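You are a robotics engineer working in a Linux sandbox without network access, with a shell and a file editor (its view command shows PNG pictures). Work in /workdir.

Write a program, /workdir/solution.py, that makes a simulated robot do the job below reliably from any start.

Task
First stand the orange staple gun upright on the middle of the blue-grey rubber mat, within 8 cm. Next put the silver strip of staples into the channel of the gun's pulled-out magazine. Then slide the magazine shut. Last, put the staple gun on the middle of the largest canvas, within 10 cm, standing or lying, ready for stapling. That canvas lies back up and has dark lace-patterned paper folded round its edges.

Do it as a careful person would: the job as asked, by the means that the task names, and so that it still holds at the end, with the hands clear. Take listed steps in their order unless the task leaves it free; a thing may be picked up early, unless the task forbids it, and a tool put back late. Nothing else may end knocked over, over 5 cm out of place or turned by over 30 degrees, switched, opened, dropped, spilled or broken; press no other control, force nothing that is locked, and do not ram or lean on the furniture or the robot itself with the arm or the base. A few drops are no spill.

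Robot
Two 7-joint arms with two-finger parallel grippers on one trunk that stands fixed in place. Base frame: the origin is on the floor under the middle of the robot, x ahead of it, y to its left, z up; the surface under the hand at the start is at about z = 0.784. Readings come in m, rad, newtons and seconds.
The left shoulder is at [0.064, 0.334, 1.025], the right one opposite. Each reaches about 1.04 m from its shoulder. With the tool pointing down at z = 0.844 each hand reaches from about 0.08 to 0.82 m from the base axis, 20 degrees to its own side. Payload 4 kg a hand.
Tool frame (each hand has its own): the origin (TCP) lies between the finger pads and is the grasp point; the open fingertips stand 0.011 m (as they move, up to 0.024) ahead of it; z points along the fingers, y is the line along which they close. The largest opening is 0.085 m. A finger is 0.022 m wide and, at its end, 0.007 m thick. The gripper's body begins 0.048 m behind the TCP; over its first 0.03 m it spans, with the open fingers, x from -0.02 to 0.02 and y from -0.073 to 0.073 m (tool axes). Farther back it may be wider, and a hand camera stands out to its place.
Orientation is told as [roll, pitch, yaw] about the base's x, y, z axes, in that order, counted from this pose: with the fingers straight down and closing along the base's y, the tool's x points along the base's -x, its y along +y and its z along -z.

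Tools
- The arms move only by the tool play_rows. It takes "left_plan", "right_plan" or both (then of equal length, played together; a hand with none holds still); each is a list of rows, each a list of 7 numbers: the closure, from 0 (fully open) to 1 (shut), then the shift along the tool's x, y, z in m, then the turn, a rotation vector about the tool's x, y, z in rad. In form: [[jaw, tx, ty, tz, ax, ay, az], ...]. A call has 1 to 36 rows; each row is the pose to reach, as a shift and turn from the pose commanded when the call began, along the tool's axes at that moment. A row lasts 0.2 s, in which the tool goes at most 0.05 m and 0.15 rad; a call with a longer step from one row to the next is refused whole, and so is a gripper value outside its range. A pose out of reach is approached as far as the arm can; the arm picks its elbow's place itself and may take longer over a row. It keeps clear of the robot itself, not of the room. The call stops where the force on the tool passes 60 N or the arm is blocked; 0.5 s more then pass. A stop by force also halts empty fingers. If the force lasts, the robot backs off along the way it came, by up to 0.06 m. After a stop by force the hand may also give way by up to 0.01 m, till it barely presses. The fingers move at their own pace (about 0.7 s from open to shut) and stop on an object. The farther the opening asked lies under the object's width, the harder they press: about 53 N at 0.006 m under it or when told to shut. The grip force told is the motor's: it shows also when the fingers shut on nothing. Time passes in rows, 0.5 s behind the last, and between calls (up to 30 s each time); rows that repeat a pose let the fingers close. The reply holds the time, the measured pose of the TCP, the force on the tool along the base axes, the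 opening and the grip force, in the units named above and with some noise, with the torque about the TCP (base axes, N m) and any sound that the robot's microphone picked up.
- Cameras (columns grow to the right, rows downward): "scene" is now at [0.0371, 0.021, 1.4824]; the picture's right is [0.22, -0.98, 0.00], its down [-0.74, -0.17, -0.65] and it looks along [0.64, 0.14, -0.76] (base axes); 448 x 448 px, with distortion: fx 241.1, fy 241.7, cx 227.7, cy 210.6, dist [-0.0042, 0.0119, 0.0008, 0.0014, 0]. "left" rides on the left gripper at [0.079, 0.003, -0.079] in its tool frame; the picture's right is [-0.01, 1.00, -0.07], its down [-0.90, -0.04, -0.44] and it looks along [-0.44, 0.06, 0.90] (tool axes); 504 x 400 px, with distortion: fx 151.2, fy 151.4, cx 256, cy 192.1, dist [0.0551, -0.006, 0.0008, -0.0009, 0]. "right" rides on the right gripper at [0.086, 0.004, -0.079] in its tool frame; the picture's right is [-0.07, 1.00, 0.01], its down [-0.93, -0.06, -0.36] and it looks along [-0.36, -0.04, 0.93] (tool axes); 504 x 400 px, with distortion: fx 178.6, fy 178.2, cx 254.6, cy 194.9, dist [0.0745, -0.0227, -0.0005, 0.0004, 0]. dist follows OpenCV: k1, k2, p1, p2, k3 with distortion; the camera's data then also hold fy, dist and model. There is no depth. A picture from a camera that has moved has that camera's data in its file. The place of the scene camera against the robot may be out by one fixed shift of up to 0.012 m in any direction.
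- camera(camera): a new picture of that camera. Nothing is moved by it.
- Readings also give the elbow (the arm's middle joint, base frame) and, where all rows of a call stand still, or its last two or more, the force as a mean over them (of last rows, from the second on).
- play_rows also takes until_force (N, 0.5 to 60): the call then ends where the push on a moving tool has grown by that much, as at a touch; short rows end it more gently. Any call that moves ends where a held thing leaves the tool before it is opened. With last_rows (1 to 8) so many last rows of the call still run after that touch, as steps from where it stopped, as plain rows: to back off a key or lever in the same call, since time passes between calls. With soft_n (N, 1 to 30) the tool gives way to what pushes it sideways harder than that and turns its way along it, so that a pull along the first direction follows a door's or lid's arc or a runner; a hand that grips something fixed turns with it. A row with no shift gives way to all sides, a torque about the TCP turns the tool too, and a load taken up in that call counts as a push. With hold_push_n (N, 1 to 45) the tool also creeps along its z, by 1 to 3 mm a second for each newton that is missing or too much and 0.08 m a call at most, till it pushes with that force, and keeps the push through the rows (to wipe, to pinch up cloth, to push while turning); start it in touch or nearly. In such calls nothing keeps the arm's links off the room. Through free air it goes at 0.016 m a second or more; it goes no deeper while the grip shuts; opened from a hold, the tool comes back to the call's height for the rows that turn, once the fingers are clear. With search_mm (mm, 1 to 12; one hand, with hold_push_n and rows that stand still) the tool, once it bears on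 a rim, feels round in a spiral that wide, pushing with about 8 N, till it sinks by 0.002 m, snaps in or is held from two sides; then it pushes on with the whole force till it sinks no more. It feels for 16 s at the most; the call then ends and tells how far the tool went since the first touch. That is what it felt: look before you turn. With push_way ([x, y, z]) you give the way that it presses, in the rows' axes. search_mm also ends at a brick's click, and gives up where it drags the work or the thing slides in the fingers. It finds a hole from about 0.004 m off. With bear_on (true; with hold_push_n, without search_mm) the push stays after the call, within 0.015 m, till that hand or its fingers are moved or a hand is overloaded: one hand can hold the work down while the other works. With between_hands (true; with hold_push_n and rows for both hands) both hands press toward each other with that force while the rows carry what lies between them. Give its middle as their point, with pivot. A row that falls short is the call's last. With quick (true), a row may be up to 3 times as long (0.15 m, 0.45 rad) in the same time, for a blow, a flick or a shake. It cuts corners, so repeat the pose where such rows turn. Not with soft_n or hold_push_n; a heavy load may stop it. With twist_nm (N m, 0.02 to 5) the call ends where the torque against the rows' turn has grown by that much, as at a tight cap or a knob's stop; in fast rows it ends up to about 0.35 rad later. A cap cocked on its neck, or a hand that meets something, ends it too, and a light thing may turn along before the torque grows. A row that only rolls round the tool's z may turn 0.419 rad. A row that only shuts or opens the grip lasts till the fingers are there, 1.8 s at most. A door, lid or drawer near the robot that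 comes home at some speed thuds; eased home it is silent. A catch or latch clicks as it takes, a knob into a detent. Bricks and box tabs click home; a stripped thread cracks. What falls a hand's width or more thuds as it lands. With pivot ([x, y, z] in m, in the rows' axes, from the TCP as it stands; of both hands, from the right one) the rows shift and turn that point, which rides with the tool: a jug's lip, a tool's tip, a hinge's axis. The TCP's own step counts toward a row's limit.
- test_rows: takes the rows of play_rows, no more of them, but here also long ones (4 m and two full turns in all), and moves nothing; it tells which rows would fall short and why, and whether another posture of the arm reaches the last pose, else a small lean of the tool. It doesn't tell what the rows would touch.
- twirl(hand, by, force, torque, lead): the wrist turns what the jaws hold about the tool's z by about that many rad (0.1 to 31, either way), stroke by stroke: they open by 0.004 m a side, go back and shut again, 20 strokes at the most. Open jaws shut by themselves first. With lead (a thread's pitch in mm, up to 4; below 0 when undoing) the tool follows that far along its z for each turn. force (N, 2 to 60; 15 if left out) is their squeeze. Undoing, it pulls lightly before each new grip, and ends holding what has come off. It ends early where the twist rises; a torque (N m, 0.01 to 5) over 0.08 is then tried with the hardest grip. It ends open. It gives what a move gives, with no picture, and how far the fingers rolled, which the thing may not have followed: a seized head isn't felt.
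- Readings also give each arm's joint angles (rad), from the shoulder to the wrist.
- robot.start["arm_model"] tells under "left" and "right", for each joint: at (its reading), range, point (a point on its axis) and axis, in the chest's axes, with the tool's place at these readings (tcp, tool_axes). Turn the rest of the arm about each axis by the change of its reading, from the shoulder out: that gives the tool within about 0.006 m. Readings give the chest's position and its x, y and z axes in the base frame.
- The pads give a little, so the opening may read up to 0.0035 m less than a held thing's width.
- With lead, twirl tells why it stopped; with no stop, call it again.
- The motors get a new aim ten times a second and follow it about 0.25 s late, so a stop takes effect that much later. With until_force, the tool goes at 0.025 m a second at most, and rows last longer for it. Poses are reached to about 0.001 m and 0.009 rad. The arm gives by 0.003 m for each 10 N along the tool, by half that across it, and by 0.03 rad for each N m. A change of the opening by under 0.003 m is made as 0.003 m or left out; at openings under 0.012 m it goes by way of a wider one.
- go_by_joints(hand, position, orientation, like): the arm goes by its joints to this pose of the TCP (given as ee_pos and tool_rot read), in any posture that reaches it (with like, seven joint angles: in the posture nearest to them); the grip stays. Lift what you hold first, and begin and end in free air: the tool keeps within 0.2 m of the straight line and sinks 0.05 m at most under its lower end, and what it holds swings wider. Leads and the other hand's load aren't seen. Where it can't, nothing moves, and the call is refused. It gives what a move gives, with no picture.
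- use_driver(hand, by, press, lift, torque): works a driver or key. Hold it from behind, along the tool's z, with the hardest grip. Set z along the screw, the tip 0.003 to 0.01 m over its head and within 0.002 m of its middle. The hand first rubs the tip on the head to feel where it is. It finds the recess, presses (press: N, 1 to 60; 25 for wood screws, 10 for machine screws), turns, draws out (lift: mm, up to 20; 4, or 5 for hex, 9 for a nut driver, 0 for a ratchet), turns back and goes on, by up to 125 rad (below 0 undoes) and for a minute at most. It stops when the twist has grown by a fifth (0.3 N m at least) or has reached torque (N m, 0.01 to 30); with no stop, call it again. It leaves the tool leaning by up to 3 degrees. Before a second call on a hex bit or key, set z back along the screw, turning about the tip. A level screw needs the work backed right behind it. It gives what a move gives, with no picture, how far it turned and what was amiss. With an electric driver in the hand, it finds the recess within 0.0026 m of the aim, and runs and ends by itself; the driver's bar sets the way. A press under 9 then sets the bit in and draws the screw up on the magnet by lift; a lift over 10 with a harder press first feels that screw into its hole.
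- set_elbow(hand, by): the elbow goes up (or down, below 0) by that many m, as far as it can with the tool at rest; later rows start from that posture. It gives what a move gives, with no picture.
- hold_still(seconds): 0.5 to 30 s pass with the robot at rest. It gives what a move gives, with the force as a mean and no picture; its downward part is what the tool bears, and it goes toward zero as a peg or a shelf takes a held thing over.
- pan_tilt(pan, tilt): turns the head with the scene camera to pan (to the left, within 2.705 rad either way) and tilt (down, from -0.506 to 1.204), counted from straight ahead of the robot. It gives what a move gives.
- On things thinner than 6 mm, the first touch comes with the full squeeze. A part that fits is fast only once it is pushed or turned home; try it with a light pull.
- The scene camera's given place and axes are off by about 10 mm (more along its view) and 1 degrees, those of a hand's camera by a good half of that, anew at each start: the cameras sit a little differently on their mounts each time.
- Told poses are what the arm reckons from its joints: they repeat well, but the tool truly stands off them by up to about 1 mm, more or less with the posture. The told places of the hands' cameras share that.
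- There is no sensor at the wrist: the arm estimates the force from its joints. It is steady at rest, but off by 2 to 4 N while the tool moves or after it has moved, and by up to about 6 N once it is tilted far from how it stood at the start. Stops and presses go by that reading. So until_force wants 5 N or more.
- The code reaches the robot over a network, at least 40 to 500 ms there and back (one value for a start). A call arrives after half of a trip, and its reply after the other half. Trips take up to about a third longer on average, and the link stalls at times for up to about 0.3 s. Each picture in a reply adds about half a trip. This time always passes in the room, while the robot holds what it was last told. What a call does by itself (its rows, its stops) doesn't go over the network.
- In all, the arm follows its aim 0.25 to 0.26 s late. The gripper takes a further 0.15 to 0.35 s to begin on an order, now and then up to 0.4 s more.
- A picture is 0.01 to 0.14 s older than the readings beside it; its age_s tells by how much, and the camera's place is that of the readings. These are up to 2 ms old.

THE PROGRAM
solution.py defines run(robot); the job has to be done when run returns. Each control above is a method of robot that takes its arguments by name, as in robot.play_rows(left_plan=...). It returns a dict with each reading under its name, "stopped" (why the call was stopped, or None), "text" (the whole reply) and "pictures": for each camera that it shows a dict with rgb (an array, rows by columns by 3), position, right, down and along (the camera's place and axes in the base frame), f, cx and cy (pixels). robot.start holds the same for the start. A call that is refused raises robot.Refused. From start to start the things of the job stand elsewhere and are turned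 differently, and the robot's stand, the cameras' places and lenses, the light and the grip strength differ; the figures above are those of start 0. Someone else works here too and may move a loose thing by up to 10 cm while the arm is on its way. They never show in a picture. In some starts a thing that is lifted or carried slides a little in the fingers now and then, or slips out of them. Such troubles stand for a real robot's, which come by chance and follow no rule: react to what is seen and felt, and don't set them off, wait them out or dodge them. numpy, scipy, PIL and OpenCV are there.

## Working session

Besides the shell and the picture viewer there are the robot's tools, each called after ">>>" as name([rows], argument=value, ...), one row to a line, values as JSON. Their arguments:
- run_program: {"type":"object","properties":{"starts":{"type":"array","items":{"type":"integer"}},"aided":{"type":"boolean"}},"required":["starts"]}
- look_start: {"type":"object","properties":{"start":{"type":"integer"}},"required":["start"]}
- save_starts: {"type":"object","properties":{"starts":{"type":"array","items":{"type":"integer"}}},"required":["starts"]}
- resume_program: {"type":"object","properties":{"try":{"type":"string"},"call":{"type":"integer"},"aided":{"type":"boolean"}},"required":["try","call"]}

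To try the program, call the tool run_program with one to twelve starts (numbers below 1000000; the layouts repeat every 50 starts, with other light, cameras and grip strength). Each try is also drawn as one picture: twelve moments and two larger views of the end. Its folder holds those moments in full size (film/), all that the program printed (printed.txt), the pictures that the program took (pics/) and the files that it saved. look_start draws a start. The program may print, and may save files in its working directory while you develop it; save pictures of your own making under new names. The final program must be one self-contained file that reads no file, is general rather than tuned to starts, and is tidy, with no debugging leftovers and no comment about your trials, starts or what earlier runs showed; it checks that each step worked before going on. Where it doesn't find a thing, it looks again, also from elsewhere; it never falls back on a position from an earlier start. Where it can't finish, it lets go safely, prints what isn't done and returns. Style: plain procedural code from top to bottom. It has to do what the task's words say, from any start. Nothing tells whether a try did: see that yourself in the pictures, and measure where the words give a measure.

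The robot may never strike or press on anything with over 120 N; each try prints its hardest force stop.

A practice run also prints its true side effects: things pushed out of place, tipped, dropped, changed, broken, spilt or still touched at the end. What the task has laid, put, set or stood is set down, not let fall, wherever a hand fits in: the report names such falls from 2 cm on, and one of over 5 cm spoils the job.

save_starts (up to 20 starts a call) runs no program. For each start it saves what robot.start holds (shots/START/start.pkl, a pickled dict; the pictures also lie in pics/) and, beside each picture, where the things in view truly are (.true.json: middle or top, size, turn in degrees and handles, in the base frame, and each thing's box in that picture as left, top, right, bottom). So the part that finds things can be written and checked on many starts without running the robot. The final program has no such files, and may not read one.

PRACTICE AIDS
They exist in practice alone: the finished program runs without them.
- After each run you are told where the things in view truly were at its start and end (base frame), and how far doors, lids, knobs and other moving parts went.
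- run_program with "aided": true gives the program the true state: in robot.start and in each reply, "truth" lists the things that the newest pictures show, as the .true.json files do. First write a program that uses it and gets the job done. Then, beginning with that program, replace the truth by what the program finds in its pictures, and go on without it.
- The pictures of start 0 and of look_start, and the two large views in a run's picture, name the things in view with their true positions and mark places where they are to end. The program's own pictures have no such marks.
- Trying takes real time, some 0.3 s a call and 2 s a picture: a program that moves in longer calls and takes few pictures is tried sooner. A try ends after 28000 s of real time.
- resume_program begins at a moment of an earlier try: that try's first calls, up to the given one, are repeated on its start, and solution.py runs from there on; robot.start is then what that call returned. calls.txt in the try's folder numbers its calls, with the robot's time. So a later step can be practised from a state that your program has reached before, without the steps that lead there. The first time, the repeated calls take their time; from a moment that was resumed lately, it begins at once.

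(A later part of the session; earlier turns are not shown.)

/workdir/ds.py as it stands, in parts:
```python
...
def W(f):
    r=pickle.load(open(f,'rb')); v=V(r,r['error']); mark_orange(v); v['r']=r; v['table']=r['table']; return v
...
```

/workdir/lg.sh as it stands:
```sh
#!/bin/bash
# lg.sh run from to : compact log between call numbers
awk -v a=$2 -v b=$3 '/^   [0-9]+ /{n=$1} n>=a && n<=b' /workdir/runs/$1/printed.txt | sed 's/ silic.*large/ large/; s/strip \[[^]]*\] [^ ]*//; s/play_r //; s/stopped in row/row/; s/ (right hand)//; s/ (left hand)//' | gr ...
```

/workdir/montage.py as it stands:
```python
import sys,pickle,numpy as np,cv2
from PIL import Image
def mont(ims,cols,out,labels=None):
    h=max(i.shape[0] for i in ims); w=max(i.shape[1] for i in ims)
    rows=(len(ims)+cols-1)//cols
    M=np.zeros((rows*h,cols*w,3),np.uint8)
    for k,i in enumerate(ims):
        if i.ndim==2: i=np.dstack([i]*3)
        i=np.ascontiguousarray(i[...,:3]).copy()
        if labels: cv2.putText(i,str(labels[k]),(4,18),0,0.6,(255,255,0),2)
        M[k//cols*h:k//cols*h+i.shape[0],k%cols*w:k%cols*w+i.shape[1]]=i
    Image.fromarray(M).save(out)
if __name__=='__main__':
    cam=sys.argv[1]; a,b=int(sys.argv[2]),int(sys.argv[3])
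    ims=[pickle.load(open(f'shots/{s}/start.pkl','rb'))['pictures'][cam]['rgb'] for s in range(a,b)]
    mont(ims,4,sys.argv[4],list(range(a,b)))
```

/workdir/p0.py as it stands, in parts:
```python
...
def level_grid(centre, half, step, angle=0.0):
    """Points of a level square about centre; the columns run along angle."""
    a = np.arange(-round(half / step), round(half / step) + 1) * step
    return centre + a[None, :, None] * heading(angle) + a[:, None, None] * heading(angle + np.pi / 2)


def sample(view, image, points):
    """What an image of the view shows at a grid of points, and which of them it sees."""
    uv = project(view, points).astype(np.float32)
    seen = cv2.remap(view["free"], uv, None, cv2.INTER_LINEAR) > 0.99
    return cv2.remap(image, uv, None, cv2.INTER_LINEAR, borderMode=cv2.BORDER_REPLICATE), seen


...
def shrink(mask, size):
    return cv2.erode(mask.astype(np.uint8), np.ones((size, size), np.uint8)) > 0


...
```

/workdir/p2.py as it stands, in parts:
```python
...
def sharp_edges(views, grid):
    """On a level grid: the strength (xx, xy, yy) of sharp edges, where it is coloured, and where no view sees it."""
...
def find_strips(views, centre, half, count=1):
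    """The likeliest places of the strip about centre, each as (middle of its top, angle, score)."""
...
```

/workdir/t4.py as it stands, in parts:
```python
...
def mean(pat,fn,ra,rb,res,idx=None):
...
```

```bash
cd /workdir && cat p2.py
```

```text
# ---------------------------------------------------------------- finding the mat, the canvas and the strip
# Edges are (half length, half width, 1 or -1 as the colour gets warmer or cooler outward).
# Warmth is a weighted sum of the logarithms of red, green and blue.

MAT = SimpleNamespace(name="mat", height=0.006, edges=[(0.155, 0.075, 1)], warmth=[1.0, 0.0, -1.0], least=0.48)
CANVAS = SimpleNamespace(name="canvas", height=0.014, edges=[(0.113, 0.113, 1), (0.147, 0.147, -1)],
                         warmth=[1.9, -2.2, 0.0], least=0.42)
WALL_TOP = 0.011
CHANNEL_END = 0.192
STRIP_HEIGHT = 0.008


def slopes(image):
    return [cv2.Sobel(image, -1, dx, 1 - dx, scale=1 / 8) for dx in (1, 0)]


def line_kernel(size, step, start, end):
    """Filter that averages along a line whose ends are given from the kernel's middle."""
    kernel = np.zeros((size, size), np.uint8)
    a, b = (tuple(int(round(16 * (k / step + size // 2))) for k in p[:2]) for p in (start, end))
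    cv2.line(kernel, a, b, 255, 1, cv2.LINE_AA, 4)
    return kernel.astype(np.float32) / kernel.sum()


def sides(half_length, half_width, angle):
    """(outward normal, start, end) of a rectangle's sides about its middle, the long ones first."""
    a, b = heading(angle), heading(angle + np.pi / 2)
    return [(s * n, s * n * out - along, s * n * out + along)
            for n, out, along in ((b, half_width, a * half_length), (a, half_length, b * half_width)) for s in (1, -1)]


def correlate(image, kernel):
    return cv2.filter2D(image.astype(np.float32), -1, kernel.astype(np.float32), borderType=cv2.BORDER_CONSTANT)


def edge_directions(image, sigma):
    """The image's slopes, each about 1 long where there is an edge at all."""
    slope = np.array(slopes(blur(image, sigma)))
    return slope / np.hypot(norm(slope, axis=0), 0.015)


def either_way(v):
    """A level direction with its angle doubled, which is the same for its opposite."""
    return [v[0] ** 2 - v[1] ** 2, 2 * v[0] * v[1]]


def find_rectangle(views, thing, centre, reach):
    """The likeliest place of the mat or the canvas within reach of centre, as (middle, angle, score)."""
    step = 0.004
    radius = max(np.hypot(a, b) for a, b, _ in thing.edges) + 3 * step
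    grid = level_grid(centre, reach + radius, step)
    total, count = 0.0, 0.0
    for view in views:
        colour, seen = sample(view, blur(log_colour(view), 1.0), grid)
        seen = shrink(seen & (sample(view, view["to_orange"], grid)[0] > 0), 5)
        warmer, brighter = edge_directions(colour @ thing.warmth, 1.2), edge_directions(colour.mean(-1), 0.8)
        total = total + seen * np.array([*2 * warmer, *either_way(brighter)]) / 3
        count = count + seen
    field = total / np.maximum(count, 1)
    allowed = (norm(grid - centre, axis=-1) < reach).astype(np.uint8)
    best = (centre, 0.0, -1.0)
    for angle in np.radians(np.arange(0, 180, 2)):
        lines = [([*sign * n[:2], *either_way(n)], norm(p - q), line_kernel(2 * int(radius / step) + 1, step, p, q))
                 for a, b, sign in thing.edges for n, p, q in sides(a, b, angle)]
        score = sum(correlate(field[k], sum(way[k] * length * line for way, length, line in lines)) for k in range(4))
        _, top, _, (col, row) = cv2.minMaxLoc(score / sum(line[1] for line in lines), allowed)
        best = max(best, (grid[row, col], angle, top), key=lambda found: found[2])
    return best


def sharp_edges(views, grid):
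    """On a level grid: the strength (xx, xy, yy) of sharp edges, where it is coloured, and where no view sees it."""
    step = norm(grid[0, 1] - grid[0, 0])
    total, weights = 0.0, 0.0
    for view in views:
        colour, seen = sample(view, log_colour(view), grid)
        grey, seen = colour.mean(-1), shrink(seen, 5)
        gx, gy = slopes((blur(grey, 0.0007 / step) - 0.9 * blur(grey, 0.0025 / step)) * 0.001 / step)
        size = np.hypot(gx, gy)
        floor = max(0.008, 5 * np.median(size[seen])) if seen.any() else 1.0
        edges = np.array([gx * gx, gx * gy, gy * gy]) / (size ** 2 + floor ** 2)
        weight = seen * (0.25 / norm(grid - view["pos"], axis=-1)) ** 3
        coloured = np.ptp(colour - np.median(log_colour(view)[view["free"] > 0], 0), axis=-1) > 0.5
        total = total + weight * np.array([*edges, coloured])
        weights = weights + weight
    mean = total / (weights + 0.05)
    return mean[:3], mean[3], weights == 0


def strip_scores(edges, coloured, unseen, step, angle):
    """How much each place looks like a speckled grey bar of the strip's size that lies by itself at this angle."""
    a, b = heading(angle), heading(angle + np.pi / 2)
    across, lengthwise = (np.tensordot([n[0] ** 2, 2 * n[0] * n[1], n[1] ** 2], edges, 1) for n in (b, a))

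    def mean_on(image, *lines):
        kernels = [line_kernel(2 * int(0.055 / step) + 1, 1000 * step, u0 * a + w0 * b, u1 * a + w1 * b)
                   for u0, w0, u1, w1 in lines]
        return correlate(image, np.mean(kernels, 0))

    flanks = mean_on(across, (-30, 5.6, 30, 5.6), (-30, -5.6, 30, -5.6))
    ends = np.minimum(*(mean_on(lengthwise, (u, -5.6, u, 5.6)) for u in (-30, 30)))
    speckle = mean_on(lengthwise, *((-27, w, 27, w) for w in (-3, 0, 3)))
    streak = mean_on(across, (-27, 0, 27, 0))
    beyond = np.max([mean_on(across + 0.4 * unseen, (u, w, u + 16, w)) for u in (-52, 36) for w in (-5.6, 5.6)], 0)
    beside = mean_on(across + lengthwise, (-30, 18, 30, 18), (-30, -18, 30, -18))
    tint = mean_on(coloured, *((-27, w, 27, w) for w in (-4, 0, 4)))
    return 1.45 * flanks + 0.6 * ends + 1.5 * speckle - 0.9 * streak - 1.2 * beyond - 1.5 * beside - 1.5 * tint


def find_strips(views, centre, half, count=1):
    """The likeliest places of the strip about centre, each as (middle of its top, angle, score)."""
    step = 0.0012 if half > 0.1 else 0.0008
    angles = np.radians(np.arange(0, 180, 4 if half > 0.1 else 2))
    grid = level_grid(centre, half + 0.055, step)
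    maps = sharp_edges(views, grid)
    scores = np.array([strip_scores(*maps, step, angle) for angle in angles])
    best = scores.max(0)
    best[np.abs(grid - centre).max(-1) > half] = -1
    found = []
    for _ in range(count):
        _, top, _, (col, row) = cv2.minMaxLoc(best)
        found.append((grid[row, col], angles[scores[:, row, col].argmax()], top))
        cv2.circle(best, (col, row), int(0.035 / step), -1, -1)
    return found


def without_magazine(view, gun):
    """The view with the pulled-out magazine painted over, as its edges are much like the strip's."""
    mask = ~shrink(~prism(view, gun, [MAGAZINE]), 3)
    return dict(view, rgb=cv2.inpaint(view["rgb"], mask.astype(np.uint8), 5, cv2.INPAINT_TELEA))


def band(view, pose, start, end, height, across):
    """Brightness on a level band along a pose's x: the rows run across it, the columns are 1 mm apart."""
    u, w = np.meshgrid(np.arange(start, end, 0.001), across)
    return sample(view, log_colour(view).mean(-1), at(pose, np.stack([u, w, 0 * u + height], -1)))


def centre_on_channel(view, gun, reach, swing):
    """The gun's pose, shifted and swung so that the bright wall tops and the dark cap line up, and a score."""
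    step = 0.0001
    across = np.arange(-300, 301) * step
    shifts = np.arange(-reach, reach, step)
    best = (gun, -9.0)
    for angle in np.arange(-swing, swing + 1e-4, 0.004):
        frame = axes(Z, turn(angle * Z) @ gun[1][:, 0])
        pose = at(gun, [0.17, 0, 0]) - 0.17 * frame[:, 0], frame
        grey, seen = band(view, pose, 0.112, 0.186, WALL_TOP, across)
        ridge = gaussian_filter(grey, (4, 1.5)) - gaussian_filter(grey, (15, 1.5))
        walls = (np.tanh(ridge / 0.12) * seen).sum(1) / (seen.sum(1) + 8)
        grey, seen = band(view, pose, 0.193, 0.202, 0.02, across)
        cap = (np.tanh(gaussian_filter(grey, (5, 1), (1, 0)) / 0.02) * seen).mean(1)
        score = sum(np.interp(shifts + side * 0.0078, across, walls)
                    + 0.5 * side * np.interp(shifts + side * 0.0117, across, cap) for side in (1, -1))
        if score.max() > best[1]:
            best = (pose[0] + shifts[score.argmax()] * frame[:, 1], frame), score.max()
    return best


def channel_end(view, gun):
    """How far behind the gun's middle the bright wall tops end at the cap."""
    across = np.arange(-0.02, 0.0201, 0.0005)
    grey, _ = band(view, gun, 0.095, 0.21, 0.02, across)
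    ridge = np.tanh((gaussian_filter(grey, (0.8, 1)) - gaussian_filter(grey, (3, 1))) / 0.12)
    walls = sum(ridge[np.abs(across - side * 0.00725) < 0.001].max(0) for side in (1, -1))
    return 0.095 + 0.001 * np.cumsum(walls - 0.75).argmax()


def speckle_in_channel(view, gun):
    """How speckled the channel's middle is from wall to wall: staples are, its bare floor is not."""
    grey, _ = band(view, gun, 0.118, 0.184, WALL_TOP, np.arange(-0.004, 0.0041, 0.0005))
    fine = gaussian_filter(grey, (1, 0.5)) - gaussian_filter(grey, (1, 2.5))
    return min(np.median(np.abs(half)) for half in np.array_split(fine, 2))


def find_clutter(views, centre):
    """Points about centre where the views show something that is unlike the table top."""
    grid = level_grid(centre, 0.3, 0.005)
    votes, count = 0, 0
    for view in views:
        colour, seen = sample(view, blur(log_colour(view), 1.5), grid)
        if seen.any():
            change = colour - np.median(colour[seen], 0)
            votes = votes + (seen & ((change.mean(-1) < -0.6) | (np.ptp(change, axis=-1) > 0.6)))
            count = count + seen
    return grid[shrink(votes > 0.6 * count, 2)]
```

```bash
cd /workdir && ./lg.sh 073_start51329 84 125 200; ls runs/073_start51329/*hover* | head -30 | tr '\n' ' '; cat t67.py; cat xlib.py | head -50
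```

```text
   84 L t168 [0.4241, 0.0993, 0.8615] F[-0.8, 0.3, -0.2] o0.0853/0 q[ 0.82  0.53  0.37  1.84 -0.25  0.82 -1.87] el1.39   
   86 pic left TRUE ([ 0.423  -0.064   0.7815] rpy[ 0.   0.  90.6])  large [0.768, 0.074, 0.784] -162.0/0
   87 pic left TRUE ([ 0.423  -0.064   0.7815] rpy[ 0.   0.  90.6])  large [0.768, 0.074, 0.784] -162.0/0
   88 pic left TRUE ([ 0.423  -0.064   0.7815] rpy[ 0.   0.  90.6])  large [0.768, 0.074, 0.784] -162.0/0
   89 pic left TRUE ([ 0.423  -0.064   0.7815] rpy[ 0.   0.  90.6])  large [0.768, 0.074, 0.784] -162.0/0
> fit look_into_channel (([ 0.421  -0.0643  0.7817] rpy[ 0.  -0.  88.7]) 0.9617) guess ([ 0.42   -0.0651  0.7816] rpy[ 0.   0.  88.7])
> look_into_channel/centre_on_channel (([ 0.4232 -0.0643  0.7816] rpy[ 0.   0.  90.3]) 2.5150) 0.4s
> look_into_channel/channel_end 0.1920 0.0s
> look_into_channel/speckle_in_channel 0.0011601448 0.0s
   90 L t173 [0.4237, 0.0993, 0.9861] F[-0.3, 2.1, -0.5] o0.0273/0 q[ 0.87  0.35  0.42  1.65 -0.16  1.17 -1.96] el1.42   
   91 L t177 [0.3846, 0.0923, 0.9852] F[-0.5, 0.4, -1.0] o0.0273/0 q[ 0.56  0.29 -0.09  1.73  0.02  1.13  0.22] el1.43   
   92 L t182 [0.3456, 0.0848, 0.985] F[-0.4, 0.9, -2.0] o0.0273/0 q[ 0.28  0.28 -0.54  1.78  0.15  1.13  2.42] el1.43   
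   93 L t183 [0.3451, 0.0838, 0.8944] F[0.2, 1.1, 1.0] o0.0273/0 q[ 0.35  0.4  -0.47  1.96  0.24  0.83  2.33] el1.41   
   95 pic left TRUE ([ 0.423  -0.064   0.7815] rpy[ 0.   0.  90.6])  large [0.768, 0.074, 0.784] -162.0/0
   96 pic left TRUE ([ 0.423  -0.064   0.7815] rpy[ 0.   0.  90.6])  large [0.768, 0.074, 0.784] -162.0/0
   97 pic left TRUE ([ 0.423  -0.064   0.7815] rpy[ 0.   0.  90.6])  large [0.768, 0.074, 0.784] -162.0/0
   98 pic left TRUE ([ 0.423  -0.064   0.7815] rpy[ 0.   0.  90.6])  large [0.768, 0.074, 0.784] -162.0/0
> hover_over_strip/find_strips (([0.3332 0.0876 0.7836] 2.9671 0.7858)) 2.8s
   99 L t190 [0.3328, 0.0878, 0.8229] F[0.2, 0.6, -0.4] o0.0273/0 q[ 0.42  0.53 -0.41  2.07  0.36  0.61  2.24] el1.39   
   101 pic left TRUE ([ 0.423  -0.064   0.7815] rpy[ 0.   0.  90.6])  large [0.768, 0.074, 0.784] -162.0/0
   102 pic left TRUE ([ 0.423  -0.064   0.7815] rpy[ 0.   0.  90.6])  large [0.768, 0.074, 0.784] -162.0/0
   103 pic left TRUE ([ 0.423  -0.064   0.7815] rpy[ 0.   0.  90.6])  large [0.768, 0.074, 0.784] -162.0/0
   104 pic left TRUE ([ 0.423  -0.064   0.7815] rpy[ 0.   0.  90.6])  large [0.768, 0.074, 0.784] -162.0/0
> hover_over_strip/find_strips (([0.3292 0.0876 0.7836] 2.8623 0.4781)) 2.7s
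   105 L t196 [0.3255, 0.0891, 0.8193] F[-1.1, 1.7, 0.6] o0.0273/0 q[ 0.41  0.53 -0.43  2.11  0.4   0.58  2.3 ] el1.39   
   106 L t197 [0.324, 0.0889, 0.8176] F[0.0, 0.6, 0.5] o0.0273/0 q[ 0.43  0.53 -0.43  2.1   0.4   0.58  2.28] el1.39   
   107 L t198 [0.324, 0.0889, 0.8191] F[-0.3, 1.3, 0.1] o0.0273/0 q[ 0.42  0.53 -0.43  2.1   0.39  0.58  2.28] el1.39   
   108 L t199 [0.3239, 0.089, 0.8189] F[-0.4, 1.3, 0.1] o0.0273/0 q[ 0.42  0.53 -0.43  2.1   0.39  0.58  2.28] el1.39   
   109 L t200 [0.3241, 0.0886, 0.8186] F[-0.9, 0.8, 0.5] o0.0273/0 q[ 0.41  0.53 -0.44  2.1   0.39  0.58  2.3 ] el1.39   
   110 L t203 [0.324, 0.0887, 0.7996] F[-1.4, 1.3, 0.0] o0.0273/0 q[ 0.44  0.57 -0.4   2.12  0.43  0.52  2.26] el1.38 6 row 13: the force on the tool changed by as muc 
   111 L t205 [0.3242, 0.0886, 0.7996] F[-0.5, 0.3, 0.4] o0.0273/0 q[ 0.44  0.57 -0.4   2.12  0.43  0.52  2.26] el1.38 6 row 3: the force on the tool changed by as much 
   112 L t206 [0.3249, 0.089, 0.803] F[-1.2, 0.2, -0.6] o0.0273/0 q[ 0.43  0.57 -0.41  2.12  0.43  0.54  2.27] el1.38   
   113 L t207 [0.3241, 0.089, 0.8043] F[-1.6, 1.0, 0.4] o0.0273/0 q[ 0.44  0.56 -0.4   2.12  0.43  0.54  2.26] el1.38   
   114 L t208 [0.3243, 0.0884, 0.8033] F[-0.4, 1.3, 0.5] o0.0273/0 q[ 0.44  0.56 -0.4   2.12  0.43  0.54  2.26] el1.38   
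   115 L t209 [0.3242, 0.0885, 0.8035] F[-0.4, 1.3, 0.8] o0.0112/34 q[ 0.44  0.56 -0.4   2.12  0.43  0.54  2.26] el1.38   
   116 L t210 [0.3242, 0.0885, 0.8035] F[-0.4, 1.3, 0.6] o0.0112/34 q[ 0.44  0.56 -0.4   2.12  0.43  0.54  2.26] el1.38   
   117 L t212 [0.3242, 0.0885, 0.8035] F[-0.4, 1.3, 0.5] o0.0183/0 q[ 0.44  0.56 -0.4   2.12  0.43  0.54  2.26] el1.38   
   118 L t212 [0.3238, 0.0888, 0.8128] F[-0.2, -0.5, -1.3] o0.0183/0 q[ 0.43  0.54 -0.42  2.11  0.41  0.57  2.27] el1.39   
   119 L t214 [0.3281, 0.1001, 0.8124] F[-1.0, 0.8, 0.1] o0.0183/0 q[ 0.39  0.54 -0.43  2.12  0.42  0.56  2.29] el1.39   
   120 L t215 [0.3281, 0.1001, 0.8124] F[-1.1, 0.7, 0.0] o0.0183/0 q[ 0.39  0.54 -0.43  2.12  0.42  0.56  2.29] el1.39   
   121 L t216 [0.3268, 0.1012, 0.8122] F[-0.7, 0.3, -0.2] o0.0183/0 q[ 0.39  0.54 -0.43  2.13  0.42  0.56  2.29] el1.39   
   122 L t216 [0.3273, 0.1008, 0.8123] F[-2.1, 0.2, -0.2] o0.0183/0 q[ 0.39  0.54 -0.43  2.13  0.42  0.56  2.29] el1.39   
   123 L t217 [0.3278, 0.1001, 0.8123] F[-1.2, 1.2, -1.8] o0.0183/0 q[ 0.39  0.54 -0.43  2.12  0.42  0.56  2.29] el1.39   
   124 L t220 [0.3281, 0.1001, 0.808] F[-1.0, 0.2, 1.2] o0.0183/0 q[ 0.4   0.55 -0.42  2.13  0.43  0.55  2.28] el1.39 6 row 8: the force on the tool changed by as much 
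   125 L t221 [0.3283, 0.0998, 0.8079] F[-0.6, 1.5, 1.1] o0.0183/0 q[ 0.4   0.55 -0.42  2.13  0.43  0.55  2.28] el1.39 6 row 5: the force on the tool changed by as much 
runs/073_start51329/s095_hover_over_strip.pkl runs/073_start51329/s096_hover_over_strip.pkl runs/073_start51329/s097_hover_over_strip.pkl runs/073_start51329/s098_hover_over_strip.pkl runs/073_start51329/s101_hover_over_strip.pkl runs/073_start51329/s102_hover_over_strip.pkl runs/073_start51329/s103_hover_over_strip.pkl runs/073_start51329/s104_hover_over_strip.pkl runs/073_start51329/s130_hover_over_strip.pkl runs/073_start51329/s131_hover_over_strip.pkl runs/073_start51329/s132_hover_over_strip.pkl runs/073_start51329/s133_hover_over_strip.pkl runs/073_start51329/s136_hover_over_strip.pkl runs/073_start51329/s137_hover_over_strip.pkl runs/073_start51329/s138_hover_over_strip.pkl runs/073_start51329/s139_hover_over_strip.pkl runs/073_start51329/s163_hover_over_strip.pkl runs/073_start51329/s164_hover_over_strip.pkl runs/073_start51329/s165_hover_over_strip.pkl runs/073_start51329/s166_hover_over_strip.pkl runs/073_start51329/s169_hover_over_strip.pkl runs/073_start51329/s170_hover_over_strip.pkl runs/073_start51329/s171_hover_over_strip.pkl runs/073_start51329/s172_hover_over_strip.pkl runs/073_start51329/s177_hover_over_strip.pkl runs/073_start51329/s178_hover_over_strip.pkl runs/073_start51329/s179_hover_over_strip.pkl runs/073_start51329/s180_hover_over_strip.pkl runs/073_start51329/s185_hover_over_strip.pkl runs/073_start51329/s186_hover_over_strip.pkl from ds import *
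import json,sys
from PIL import Image
def P(f):
    d=json.load(open(f[:-4]+'.json')); d['rgb']=np.array(Image.open(f).convert('RGB')); v=make_view(d); mark_orange(v); return v
if __name__=='__main__':
    M={40:(0.419,0.082,0.791),41:(0.433,0.092,0.78),42:(0.32,0.054,0.777),43:(0.45,0.109,0.776),44:(0.347,-0.008,0.792),45:(0.391,0.039,0.78),46:(0.385,0.175,0.791),47:(0.455,-0.046,0.789),48:(0.505,0,0.795),49:(0.359,0.05,0.785)}
    ims=[];lab=[]
    for s,m in M.items():
        v=P(G(f'runs/066_start{s}/pics/*_left.png')[-1]); m=np.array(m)
        rear=-unit(flat(v['R'][1])); g=(flat(v['pos'])-0.245*rear+m[2]*Z,axes(Z,rear))
        v['free'][330:]=0
        g,k=fit_gun(v,g,[0.03,0.03,0.001,0.005,0.005,0.1])
        d=norm(flat(g[0]-m)); print(s,round(k,2),'cm from mat middle %.1f'%(100*d))
        im=v['rgb'].copy(); cv2.drawMarker(im,tuple(int(x) for x in project(v,m)),(0,255,0),0,14,2)
        ims.append(im[110:400,130:380]); lab.append('%d: %.1f cm'%(s,100*d))
    mont(ims,5,'v/a.png',lab)
import pickle
import numpy as np
import cv2
from scipy.spatial.transform import Rotation as Rot
np.set_printoptions(precision=4, suppress=True, linewidth=200)
DOWN = np.diag([-1.0, 1.0, -1.0])
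S = {}
def unit(v):
    v = np.asarray(v, float); return v / np.linalg.norm(v)
def rv(axis, a): return Rot.from_rotvec(unit(axis) * a).as_matrix()
def frame(z, x):
    z = unit(z); x = np.asarray(x, float); x = unit(x - z * (x @ z))
    return np.column_stack([x, np.cross(z, x), z])
def init(robot):
    S['robot'] = robot; S['r'] = robot.start; S['n'] = 0
    if 'left_ee_pos' not in robot.start: S['r'] = robot.hold_still(seconds=0.5)
    S['jaw'] = {h: (1.0 if S['r'][h + '_finger_force'] > 5 else float(np.clip(1 - S['r'][h + '_opening'] / 0.085, 0, 1))) for h in ('left', 'right')}
def pose(h):
    r = S['r']
    return np.array(r[h + '_ee_pos']), Rot.from_euler('xyz', r[h + '_tool_rot']).as_matrix() @ DOWN
def rows_to(h, p, R, jaw=None, step=0.04, turn=0.13):
    p0, R0 = pose(h)
    if p is None: p = p0
    if R is None: R = R0
    if jaw is None: jaw = S['jaw'][h]
    d = R0.T @ (np.array(p) - p0); w = Rot.from_matrix(R0.T @ R).as_rotvec()
    n = int(max(1, np.ceil(np.linalg.norm(d) / step), np.ceil(np.linalg.norm(w) / turn)))
    return [[float(jaw)] + list(map(float, d * k / n)) + list(map(float, w * k / n)) for k in range(1, n + 1)]
def move(h, p=None, R=None, jaw=None, step=0.04, turn=0.13, **kw):
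    if p is None: p = pose(h)[0]
    if R is None: R = pose(h)[1]
    while True:
        rows = rows_to(h, p, R, jaw, step, turn)
        S['jaw'][h] = rows[0][0]
        r = S['r'] = S['robot'].play_rows(**{h + '_plan': rows[:36]}, **kw)
        if len(rows) <= 36 or r['stopped']: break
    q, Q = pose(h)
    print('move', h, 't', r['time_s'], q, 'err', q - p, round(float(Rot.from_matrix(Q.T @ R).magnitude()), 4), 'F', r[h + '_ft_force'], 'T', r[h + '_wrist_torque'], 'open', r[h + '_opening'], r[h + '_finger_force'], (r['stopped'] or '')[:70], r.get('sound'), r[h+'_joint angles'])
    return r
def grip(h, jaw):
    S['jaw'][h] = jaw
    r = S['r'] = S['robot'].play_rows(**{h + '_plan': [[jaw, 0, 0, 0, 0, 0, 0]]})
    print('grip', h, r[h + '_opening'], r[h + '_finger_force'], r[h + '_ft_force'], r['stopped'], pose(h)[0])
    return r
def shot(cam, name=None):
    r = dict(S['r']); r.update(S['robot'].camera(camera=cam))
    S['n'] += 1
    pickle.dump(r, open('s%02d_%s.pkl' % (S['n'], name or cam), 'wb'))
    return r
def things(r):
```

```bash
cd /workdir && cat ds.py; cat p0.py
```

```text
import pickle,glob,numpy as np
np.set_printoptions(precision=4, suppress=True, linewidth=200)
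def load(run,pat):
    return [pickle.load(open(f,'rb')) for f in sorted(glob.glob(f'{run}/s[0-9]*_{pat}.pkl'))]
def tru(r):
    t=r['truth']; t=t.get('things',t) if isinstance(t,dict) else t
    return {x['name']:x for x in t}
def start(run): return pickle.load(open(run+'/start.pkl','rb'))
RUNS=sorted(glob.glob('runs/009_start[2456]')+glob.glob('runs/010_*')+glob.glob('runs/011_*'),key=lambda s:int(s.split('start')[1]))
import re,time
exec(open('/workdir/p0.py').read())
def tool_of(r,h): return np.array(r[h+'_ee_pos']),Rotation.from_euler('xyz',r[h+'_tool_rot']).as_matrix()@DOWN
def V(r,err=None,cam=None):
    cam=cam or list(r['pictures'])[0]; v=make_view(r['pictures'][cam])
    if cam!='scene':
        if err is not None: v=corrected(v,err[cam])
        v['tcp'],v['tool']=tool_of(r,cam)
        v['free']=past_gripper(v,v['tcp'],v['tool'],r[cam+'_opening'])
    return v
def table_true(run):
    return tru(start(run))['strip of staples']['foot_top_z'][0]
import os
CAL=pickle.load(open('cal.pkl','rb')) if os.path.exists('cal.pkl') else {}
def gun_t(r):
    T=tru(r)
    U=unit(T['staple magazine']['axis']); W=unit(T['staple gun lever']['axis']); Vv=unit(np.cross(U,W))
    return np.array(T['staple gun']['centre'])-0.0595*Vv,np.column_stack([U,np.cross(Vv,U),Vv])
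exec(open('/workdir/p1.py').read())
from montage import mont
def draw_gun(v,pose):
    im=v['rgb'].copy()
    for m,c in ((v['orange'],(0,0,255)),(v['free']>0,(255,255,0)))+(((prism(v,pose,[BODY,HOLE]),(0,255,0)),) if pose else ()):
        im[m&~shrink(m,3)]=c
    return im
def perr(p,t):
    if p is None: return np.ones(6)*999
    return np.r_[(at(p,GUN_MIDDLE)-at(t,GUN_MIDDLE))@t[1]*1000,np.degrees(turn_of(t[1].T@p[1]))]
exec(open('/workdir/p2.py').read())
def W(f):
    r=pickle.load(open(f,'rb')); v=V(r,r['error']); mark_orange(v); v['r']=r; v['table']=r['table']; return v
def G(pat): return sorted(glob.glob(pat),key=lambda s:[int(x) for x in re.findall(r'\d+',s)])
"""Stands the staple gun on the mat, loads and shuts its magazine, and puts it on the largest canvas.

The right hand handles the gun; the left hand handles the strip and pushes the magazine.
"""
from itertools import product
from types import SimpleNamespace

import cv2
import numpy as np
from numpy.linalg import norm
from scipy.ndimage import gaussian_filter, map_coordinates
from scipy.optimize import least_squares
from scipy.spatial.transform import Rotation

X, Y, Z = np.eye(3)
DOWN = np.diag([-1.0, 1.0, -1.0])


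# ---------------------------------------------------------------- geometry

def unit(v):
    return np.asarray(v, float) / norm(v)


def turn(vector):
    """Rotation matrix of a rotation vector."""
    return cv2.Rodrigues(np.asarray(vector, float))[0]


def turn_of(matrix):
    return Rotation.from_matrix(matrix).as_rotvec()


def heading(angle):
    return np.array([np.cos(angle), np.sin(angle), 0.0])


def azimuth(v):
    return np.arctan2(v[1], v[0])


def flat(v):
    return np.array([v[0], v[1], 0.0])


def axes(z, x):
    """Axes (as columns) with this z, and with x as near to the given one as it can be."""
    z = unit(z)
    x = unit(x - z * (z @ x))
    return np.column_stack([x, np.cross(z, x), z])


def at(pose, local):
    """Where points lie that are given in a pose, which is (origin, axes)."""
    return pose[0] + np.asarray(local) @ pose[1].T


def within(pose, points):
    return (points - pose[0]) @ pose[1]


def compose(pose, local_pose):
    return at(pose, local_pose[0]), pose[1] @ local_pose[1]


def inverse(pose):
    return -pose[0] @ pose[1], pose[1].T


# ---------------------------------------------------------------- pictures

def corrected(view, error):
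    """The view with its camera shifted and turned by error, in the camera's own axes."""
    return dict(view, pos=view["pos"] + error[:3] @ view["R"], R=turn(error[3:]) @ view["R"])


def project(view, points):
    """Pixels of points; those behind the camera or far aside land outside the picture."""
    q = (points - view["pos"]) @ view["R"].T
    x, y = (q[..., i] / np.maximum(q[..., 2], 1e-3) for i in (0, 1))
    k1, k2, p1, p2, k3 = view["dist"]
    r2 = np.minimum(x * x + y * y, view["rim"])
    gain = 1 + k1 * r2 + k2 * r2 ** 2 + k3 * r2 ** 3 + np.clip(2 * (p1 * y + p2 * x), -0.02, 0.02)
    return np.stack([x * gain + p2 * r2, y * gain + p1 * r2], -1) * view["f"] + view["c"]


def rays(view, pixels):
    seen = (pixels - view["c"]) / view["f"]
    k1, k2, p1, p2, k3 = view["dist"]
    q = seen
    for _ in range(8):
        r2 = np.minimum((q * q).sum(-1, keepdims=True), view["rim"])
        gain = 1 + k1 * r2 + k2 * r2 ** 2 + k3 * r2 ** 3 + 2 * (q @ [[p2], [p1]])
        q = (seen - r2 * [p2, p1]) / gain
    return q @ view["R"][:2] + view["R"][2]


def on_level(view, pixels, height):
    d = rays(view, pixels)
    return view["pos"] + d * (height - view["pos"][2]) / np.minimum(d[..., 2:], -1e-3)


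def make_view(picture):
    height, width = picture["rgb"].shape[:2]
    f = np.array([picture["f"], picture.get("fy", picture["f"])])
    return {"rgb": np.ascontiguousarray(picture["rgb"], np.uint8), "pos": np.array(picture["position"], float),
            "R": np.array([picture["right"], picture["down"], picture["along"]], float),
            "f": f, "c": np.array([picture["cx"], picture["cy"]]), "dist": picture.get("dist", [0] * 5),
            "rim": 0.27 * (height ** 2 + width ** 2) / f[0] ** 2, "free": np.ones((height, width), np.float32)}


def past_gripper(view, tcp, tool, opening):
    """Mask of the pixels of a hand's picture that its own gripper leaves free."""
    height, width = view["free"].shape
    d = rays(view, np.stack(np.meshgrid(np.arange(0.5, width, 2), np.arange(0.5, height, 2)), -1)) @ tool
    eye = (view["pos"] - tcp) @ tool
    tip = 0.027 - 0.013 * (opening / 0.085) ** 2
    hidden = np.zeros(d.shape[:2], bool)
    for x, ahead in ((-0.013, tip), (0.0, tip), (0.014, tip), (0.022, tip - 0.04)):
        p = eye + d * (x - eye[0]) / np.minimum(d[..., :1], -1e-3)
        out = np.abs(p[..., 1]) - opening / 2
        hidden |= (out > -0.001) & (p[..., 2] < np.minimum(ahead, tip - 1.5 * (out - 0.012))) | (p[..., 2] < -0.045)
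    return cv2.resize((~hidden).astype(np.float32), (width, height), interpolation=cv2.INTER_NEAREST)


def level_grid(centre, half, step, angle=0.0):
    """Points of a level square about centre; the columns run along angle."""
    a = np.arange(-round(half / step), round(half / step) + 1) * step
    return centre + a[None, :, None] * heading(angle) + a[:, None, None] * heading(angle + np.pi / 2)


def sample(view, image, points):
    """What an image of the view shows at a grid of points, and which of them it sees."""
    uv = project(view, points).astype(np.float32)
    seen = cv2.remap(view["free"], uv, None, cv2.INTER_LINEAR) > 0.99
    return cv2.remap(image, uv, None, cv2.INTER_LINEAR, borderMode=cv2.BORDER_REPLICATE), seen


def blur(image, sigma):
    return cv2.GaussianBlur(image, (0, 0), sigma)


def shrink(mask, size):
    return cv2.erode(mask.astype(np.uint8), np.ones((size, size), np.uint8)) > 0


def log_colour(view):
    return np.log(view["rgb"].astype(np.float32) + 20)


# ---------------------------------------------------------------- camera calibration

def table_matches(views, height):
    """Pixel pairs of patches of the table top that two of the views both show."""
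    centre = flat(np.mean([on_level(v, v["c"] - [0, 50], height) for v in views], 0)) + height * Z
    step, half, reach = 0.0015, 14, 20
    grid = level_grid(centre, 0.33, step)
    maps = []
    for view in views:
        grey, seen = sample(view, blur(log_colour(view).mean(-1), 0.6), grid)
        seen &= norm(grid - view["pos"], axis=-1) < 1.9 * (view["pos"][2] - height)
        maps.append((np.tanh((blur(grey, 1.0) - blur(grey, 3.5)) / 0.03), shrink(seen, 2 * half + 7)))
    places = range(half + reach, len(grid) - half - reach, 16)
    matches = []
    for i, (a, seen_a) in enumerate(maps):
        for j, (b, seen_b) in enumerate(maps[:i]):
            pairs = []
            for r, c in [(r, c) for r in places for c in places if seen_a[r, c] and seen_b[r, c]]:
                n = half + reach
                score = cv2.matchTemplate(b[r - n:r + n + 1, c - n:c + n + 1],
                                          a[r - half:r + half + 1, c - half:c + half + 1], cv2.TM_CCOEFF_NORMED)
                _, best, _, (x, y) = cv2.minMaxLoc(score)
                if best < 0.5 or min(x, y) < 1 or max(x, y) >= 2 * reach:
                    continue
                peak = [k - reach + (s[2] - s[0]) / (4 * s[1] - 2 * s[0] - 2 * s[2] + 1e-9)
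                        for k, s in ((x, score[y, x - 1:x + 2]), (y, score[y - 1:y + 2, x]))]
                if cv2.circle(score, (x, y), 4, 0, -1).max() < best - 0.1:
                    pairs.append([grid[r, c], grid[r, c] + step * flat(peak)])
            if pairs:
                pairs = np.array(pairs)
                matches.append((i, j, project(views[i], pairs[:, 0]), project(views[j], pairs[:, 1])))
    return matches


def calibrate(views, height):
    """How a hand's camera truly sits, the table's height, and how many patches agree on that."""
    def misfit(x):
        fixed = [corrected(v, x[:6]) for v in views]
        return np.concatenate([(on_level(fixed[i], a, x[6]) - on_level(fixed[j], b, x[6]))[:, :2]
                               for i, j, a, b in matches])

    x = np.r_[np.zeros(6), height]
    for scales in ((0.01, 0.005, 0.003, 0.002, 0.001), (0.002, 0.001, 0.001, 0.0007)):
        matches = table_matches([corrected(v, x[:6]) for v in views], x[6])
        if not matches:
            return np.zeros(6), height, 0
        for scale in scales:
            weight = 1 / (1 + (misfit(x) ** 2).sum(1, keepdims=True) / scale ** 2) / scale
            x = least_squares(lambda x: np.r_[(misfit(x) * weight).ravel(), x[:3] / 0.005, x[3:6] / 0.008],
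                              x, x_scale=0.01, max_nfev=4).x
    return x[:6], x[6], int((norm(misfit(x), axis=1) < 0.001).sum())
```

```bash
cd /workdir && cat > t72.py <<'EOF'
from ds import *
def W4(run,n,tag='hover_over_strip'):
    vs=[W(f'runs/{run}/s{k:03d}_{tag}.pkl') for k in range(n,n+4)]
    v=vs[-1]; v['rgb']=np.mean([x['rgb'] for x in vs],0).round().astype(np.uint8); return v
if __name__=='__main__':
    run='073_start51329'
    ims=[];lab=[]
    for n in (95,101,130,136):
        v=W4(run,n)
        im=v['rgb'].copy(); m=v['free']>0; im[m&~shrink(m,3)]=(255,255,0)
        ims.append(cv2.resize(im[100:330,130:380],None,fx=1.8,fy=1.8,interpolation=cv2.INTER_CUBIC)); lab.append(str(n))
    for n in (95,101,130,136):
        v=W4(run,n)
        grid=level_grid(np.array([0.345,0.085,0.7836]),0.075,0.0008)
        e,c,u=sharp_edges([v],grid)
        im=np.stack([np.clip(e[0]+e[2],0,1)*255,np.clip(e[0]+e[2],0,1)*255*0.7+c*70,u*120],-1).astype(np.uint8)
        ims.append(cv2.resize(np.ascontiguousarray(im.transpose(1,0,2)),(450,414))); lab.append(str(n))
    mont(ims,4,'v/a.png',lab)
EOF
python3 t72.py
```

```text
(no output)
```

View /workdir/v/a.png

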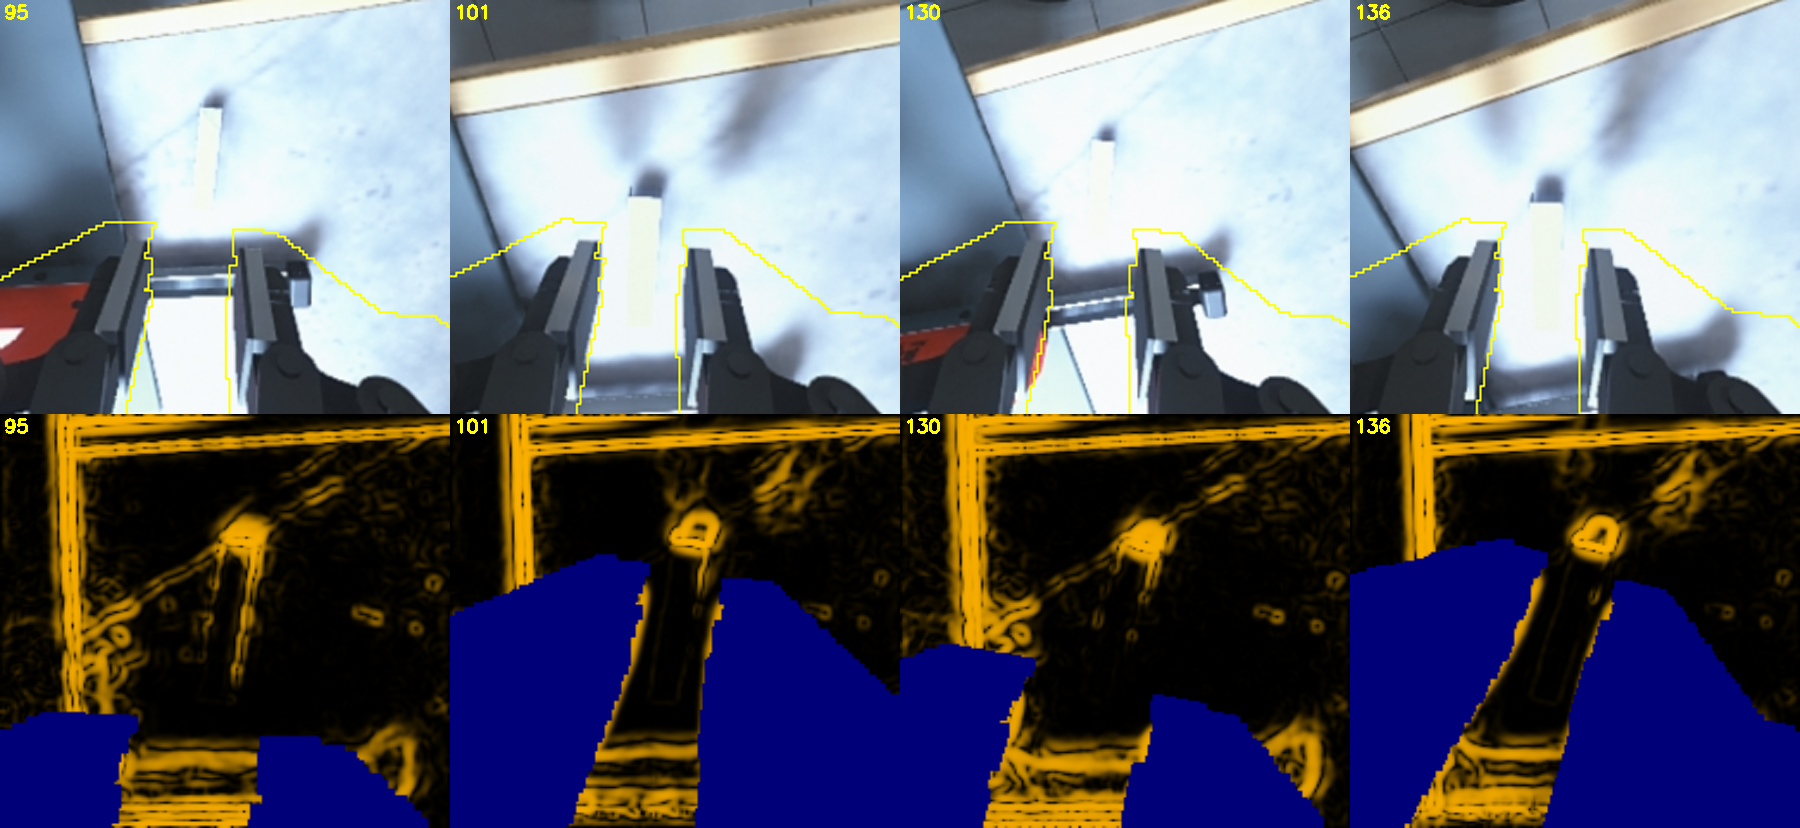

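```bash
cd /workdir && cat > t73.py <<'EOF'
from t72 import *
from multiprocessing import Pool
def job(run):
    out=[]; n=None
    for l in open(f'runs/{run}/printed.txt'):
        m=re.match(r'\s+(\d+) pic',l)
        if m: n=int(m[1])
        m=re.match(r'> hover_over_strip/find_strips \(\(\[(.*?)\] (\S+) (\S+?)\)',l)
        if m and n:
            p=np.array(m[1].split(),float)
            try: v=W4(run,n-3)
            except Exception: continue
            c,seen=sample(v,v['rgb'],level_grid(p,0.035,0.0025))
            if not seen.any(): continue
            g=c[seen].mean(-1)
            out.append((run,n-3,round(v['tcp'][2]-p[2],2),float(m[3]),*[round(float(x)) for x in np.percentile(g,[25,50,75])],round(float(np.mean(g>225)),2),round(float(np.mean(g>240)),2),round(float(np.percentile(v['rgb'].mean(-1),99.9))),p,float(m[2])))
    return out
if __name__=='__main__':
    runs=[r[5:] for r in G('runs/0[4-7]*') if glob.glob(r+'/*hover*')]
    with Pool(8) as P: R=sum(P.map(job,runs),[])
    pickle.dump(R,open('hov.pkl','wb'))
    print(len(runs),len(R))
    R.sort(key=lambda r:-r[6])
    for r in [r for r in R if '51329' not in r[0]][:32]: print(*r[:10])
    for r in [r for r in R if '51329' in r[0]][:16]: print(*r[:10])
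EOF
nproc; python3 t73.py; grep -h "speckle_in_channel" runs/0[5-7]*/printed.txt | awk '{print $3}' | sort -g | awk '$1>0.003 && $1<0.02' | tr '\n' ' '
```

```text
2
91 366
060_start20304 389 0.04 0.5228 218 241 251 0.68 0.53 253
060_start20304 143 0.11 0.6414 207 228 247 0.52 0.36 254
060_start20304 383 0.11 0.9432 206 229 240 0.57 0.26 249
050_start253 88 0.11 1.2552 195 221 235 0.41 0.16 255
061_start20304 92 0.04 1.0451 186 208 233 0.36 0.08 254
064_start32236 94 0.04 1.1052 201 220 233 0.39 0.14 254
060_start20304 194 0.04 1.0371 193 207 232 0.31 0.17 253
062_start20304 94 0.04 0.8146 189 210 232 0.31 0.18 250
073_start51597 88 0.11 1.6317 203 226 232 0.53 0.03 249
060_start20304 341 0.11 0.7743 198 214 231 0.37 0.04 253
061_start20304 41 0.11 0.9989 200 218 231 0.4 0.02 255
057_start20920 91 0.11 1.1028 207 221 230 0.4 0.04 255
062_start20304 123 0.04 0.86 190 208 230 0.31 0.18 253
050_start259 157 0.11 0.7561 197 223 228 0.4 0.0 255
059_start20304 231 0.11 0.7513 201 222 228 0.42 0.0 252
060_start20304 298 0.11 0.8708 195 210 228 0.32 0.0 252
061_start20304 121 0.04 1.1474 181 206 228 0.3 0.0 249
064_start32236 88 0.11 1.5618 211 221 228 0.33 0.04 251
060_start20304 235 0.04 1.0321 182 204 227 0.27 0.07 254
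060_start20304 257 0.11 0.7879 193 209 227 0.29 0.0 254
062_start20304 117 0.11 1.1726 204 217 227 0.29 0.12 253
073_start51597 94 0.04 1.7145 131 218 227 0.33 0.0 250
060_start20304 481 0.11 0.9236 195 213 226 0.29 0.0 252
060_start20304 487 0.04 0.9819 183 203 226 0.26 0.04 251
061_start20304 115 0.11 0.8337 193 217 226 0.28 0.0 253
060_start20304 229 0.11 0.8352 193 212 225 0.25 0.0 254
060_start20304 415 0.11 0.8174 190 204 224 0.22 0.0 253
050_start259 131 0.11 0.2579 211 217 223 0.17 0.0 255
060_start20304 117 0.11 0.2345 105 213 223 0.16 0.02 253
061_start20304 47 0.04 0.9997 180 201 223 0.24 0.02 252
050_start253 94 0.04 1.3339 132 202 222 0.19 0.0 255
057_start20920 97 0.04 1.1099 179 208 222 0.22 0.04 255
073_start51329 435 0.04 0.3998 247 250 253 0.91 0.84 254
073_start51329 230 0.11 0.0092 248 251 252 1.0 1.0 253
073_start51329 335 0.11 0.6537 248 250 252 0.97 0.89 254
073_start51329 302 0.11 0.7172 247 249 251 0.97 0.9 252
073_start51329 130 0.11 0.523 246 248 249 0.97 0.92 250
073_start51329 95 0.11 0.7858 241 245 247 0.95 0.78 250
073_start51329 403 0.11 0.0922 234 245 247 0.83 0.67 249
073_start51329 101 0.04 0.4781 237 242 246 0.85 0.64 247
073_start51329 136 0.04 0.5165 220 241 245 0.73 0.55 247
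073_start51329 169 0.04 0.5222 218 241 245 0.71 0.54 247
073_start51329 429 0.11 0.6333 236 242 245 0.92 0.55 249
073_start51329 341 0.04 0.366 240 243 244 0.91 0.71 245
073_start51329 358 0.11 0.5411 146 235 244 0.56 0.4 249
073_start51329 308 0.04 0.3823 237 240 243 0.87 0.49 243
073_start51329 163 0.11 0.6169 235 239 241 0.91 0.34 244
073_start51329 185 0.11 0.4822 170 227 238 0.53 0.19 254
0.0030596256 0.003749609 0.008488178 0.010732174 0.0112092495 0.012607813 0.012790203 0.013136864 0.013729572 0.014126778 0.014490843 0.014736891 0.014784813 0.015142679 0.015763283 0.016335487 0.016336441 0.016879082 0.017243385 0.017433882 0.017495632 0.017561674 0.017572165 0.01781559 0.017936707 0.017968893 0.018058538 0.018154144 0.018425941 0.018454552 0.01866579 0.019051552 0.0193007 0.019349098 0.019383907 
```

```bash
cd /workdir && python3 - <<'EOF'
import glob,re
R=[]
for f in sorted(glob.glob('runs/0[5-7]*/printed.txt')):
    n=None;o=[]
    for l in open(f):
        m=re.match(r'\s+(\d+) pic',l)
        if m: n=int(m[1])
        m=re.match(r'> \S*speckle_in_channel (\S+)',l)
        if m: o.append((n,round(float(m[1]),4)))
    if o: R.append((f[5:-12],o))
print(len(R))
for r,o in R:
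    if any(0.0026<x<0.0135 for _,x in o): print(r,o[:10])
EOF
```

```text
90
051_start287 [(105, 0.0029), (166, 0.0262)]
051_start5716 [(114, 0.003), (169, 0.0029), (222, 0.0023), (276, 0.0027), (334, 0.0027), (392, 0.003), (438, 0.0028)]
052_start5408 [(69, 0.0018), (117, 0.0126)]
053_start5716 [(100, 0.0031), (153, 0.0249)]
055_start7519 [(35, 0.001), (101, 0.0011), (155, 0.0131)]
057_start20510 [(92, 0.0021), (179, 0.0085)]
057_start21123 [(83, 0.0014), (131, 0.0107)]
058_start20510 [(35, 0.0037), (75, 0.0019), (493, 0.0017), (723, 0.0169)]
064_start32400 [(86, 0.0012), (137, 0.0112)]
064_start33009 [(86, 0.001), (138, 0.0128)]
```

```bash
cd /workdir && cat > t74.py <<'EOF'
from t72 import *
run='073_start51329'
fs=G(f'runs/{run}/s*_find_strip.pkl'); ns=[int(re.findall(r'/s(\d+)_',f)[0]) for f in fs][::4]
print(ns)
ims=[];lab=[]
for k in range(0,len(ns),3):
    vs=[W4(run,n,'find_strip') for n in ns[k:k+3]]
    c=np.array([0.343,0.088,0.7836])
    print([ (np.round(find_strips([v],c,0.02)[0][0][:2],4),round(float(find_strips([v],c,0.02)[0][2]),2)) for v in vs], find_strips(vs,c,0.02))
    for v,n in zip(vs,ns[k:]):
        im,_=sample(v,v['rgb'],level_grid(c,0.1,0.0008)); ims.append(im); lab.append(str(n))
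mont(ims,6,'v/a.png',lab)
EOF
python3 t74.py
```

```text
[144, 150, 156, 237, 243, 249, 316, 322, 328, 410, 416, 422]
[(array([0.3446, 0.0832]), 0.55), (array([0.3446, 0.0824]), 0.86), (array([0.3454, 0.0816]), 0.69)] [(array([0.3446, 0.0824, 0.7836]), np.float64(2.897246558310587), 0.7280698418617249)]
[(array([0.3438, 0.092 ]), 0.64), (array([0.3438, 0.092 ]), 0.62), (array([0.3438, 0.0912]), 0.59)] [(array([0.3438, 0.092 , 0.7836]), np.float64(2.9321531433504737), 0.6516708731651306)]
[(array([0.343 , 0.0896]), 0.62), (array([0.3422, 0.0904]), 0.69), (array([0.3422, 0.0904]), 0.53)] [(array([0.343 , 0.0896, 0.7836]), np.float64(2.827433388230814), 0.6155654788017273)]
[(array([0.343 , 0.0896]), 1.09), (array([0.343 , 0.0904]), 1.24), (array([0.343 , 0.0896]), 1.12)] [(array([0.343 , 0.0904, 0.7836]), np.float64(2.8623399732707004), 1.2088319063186646)]
```

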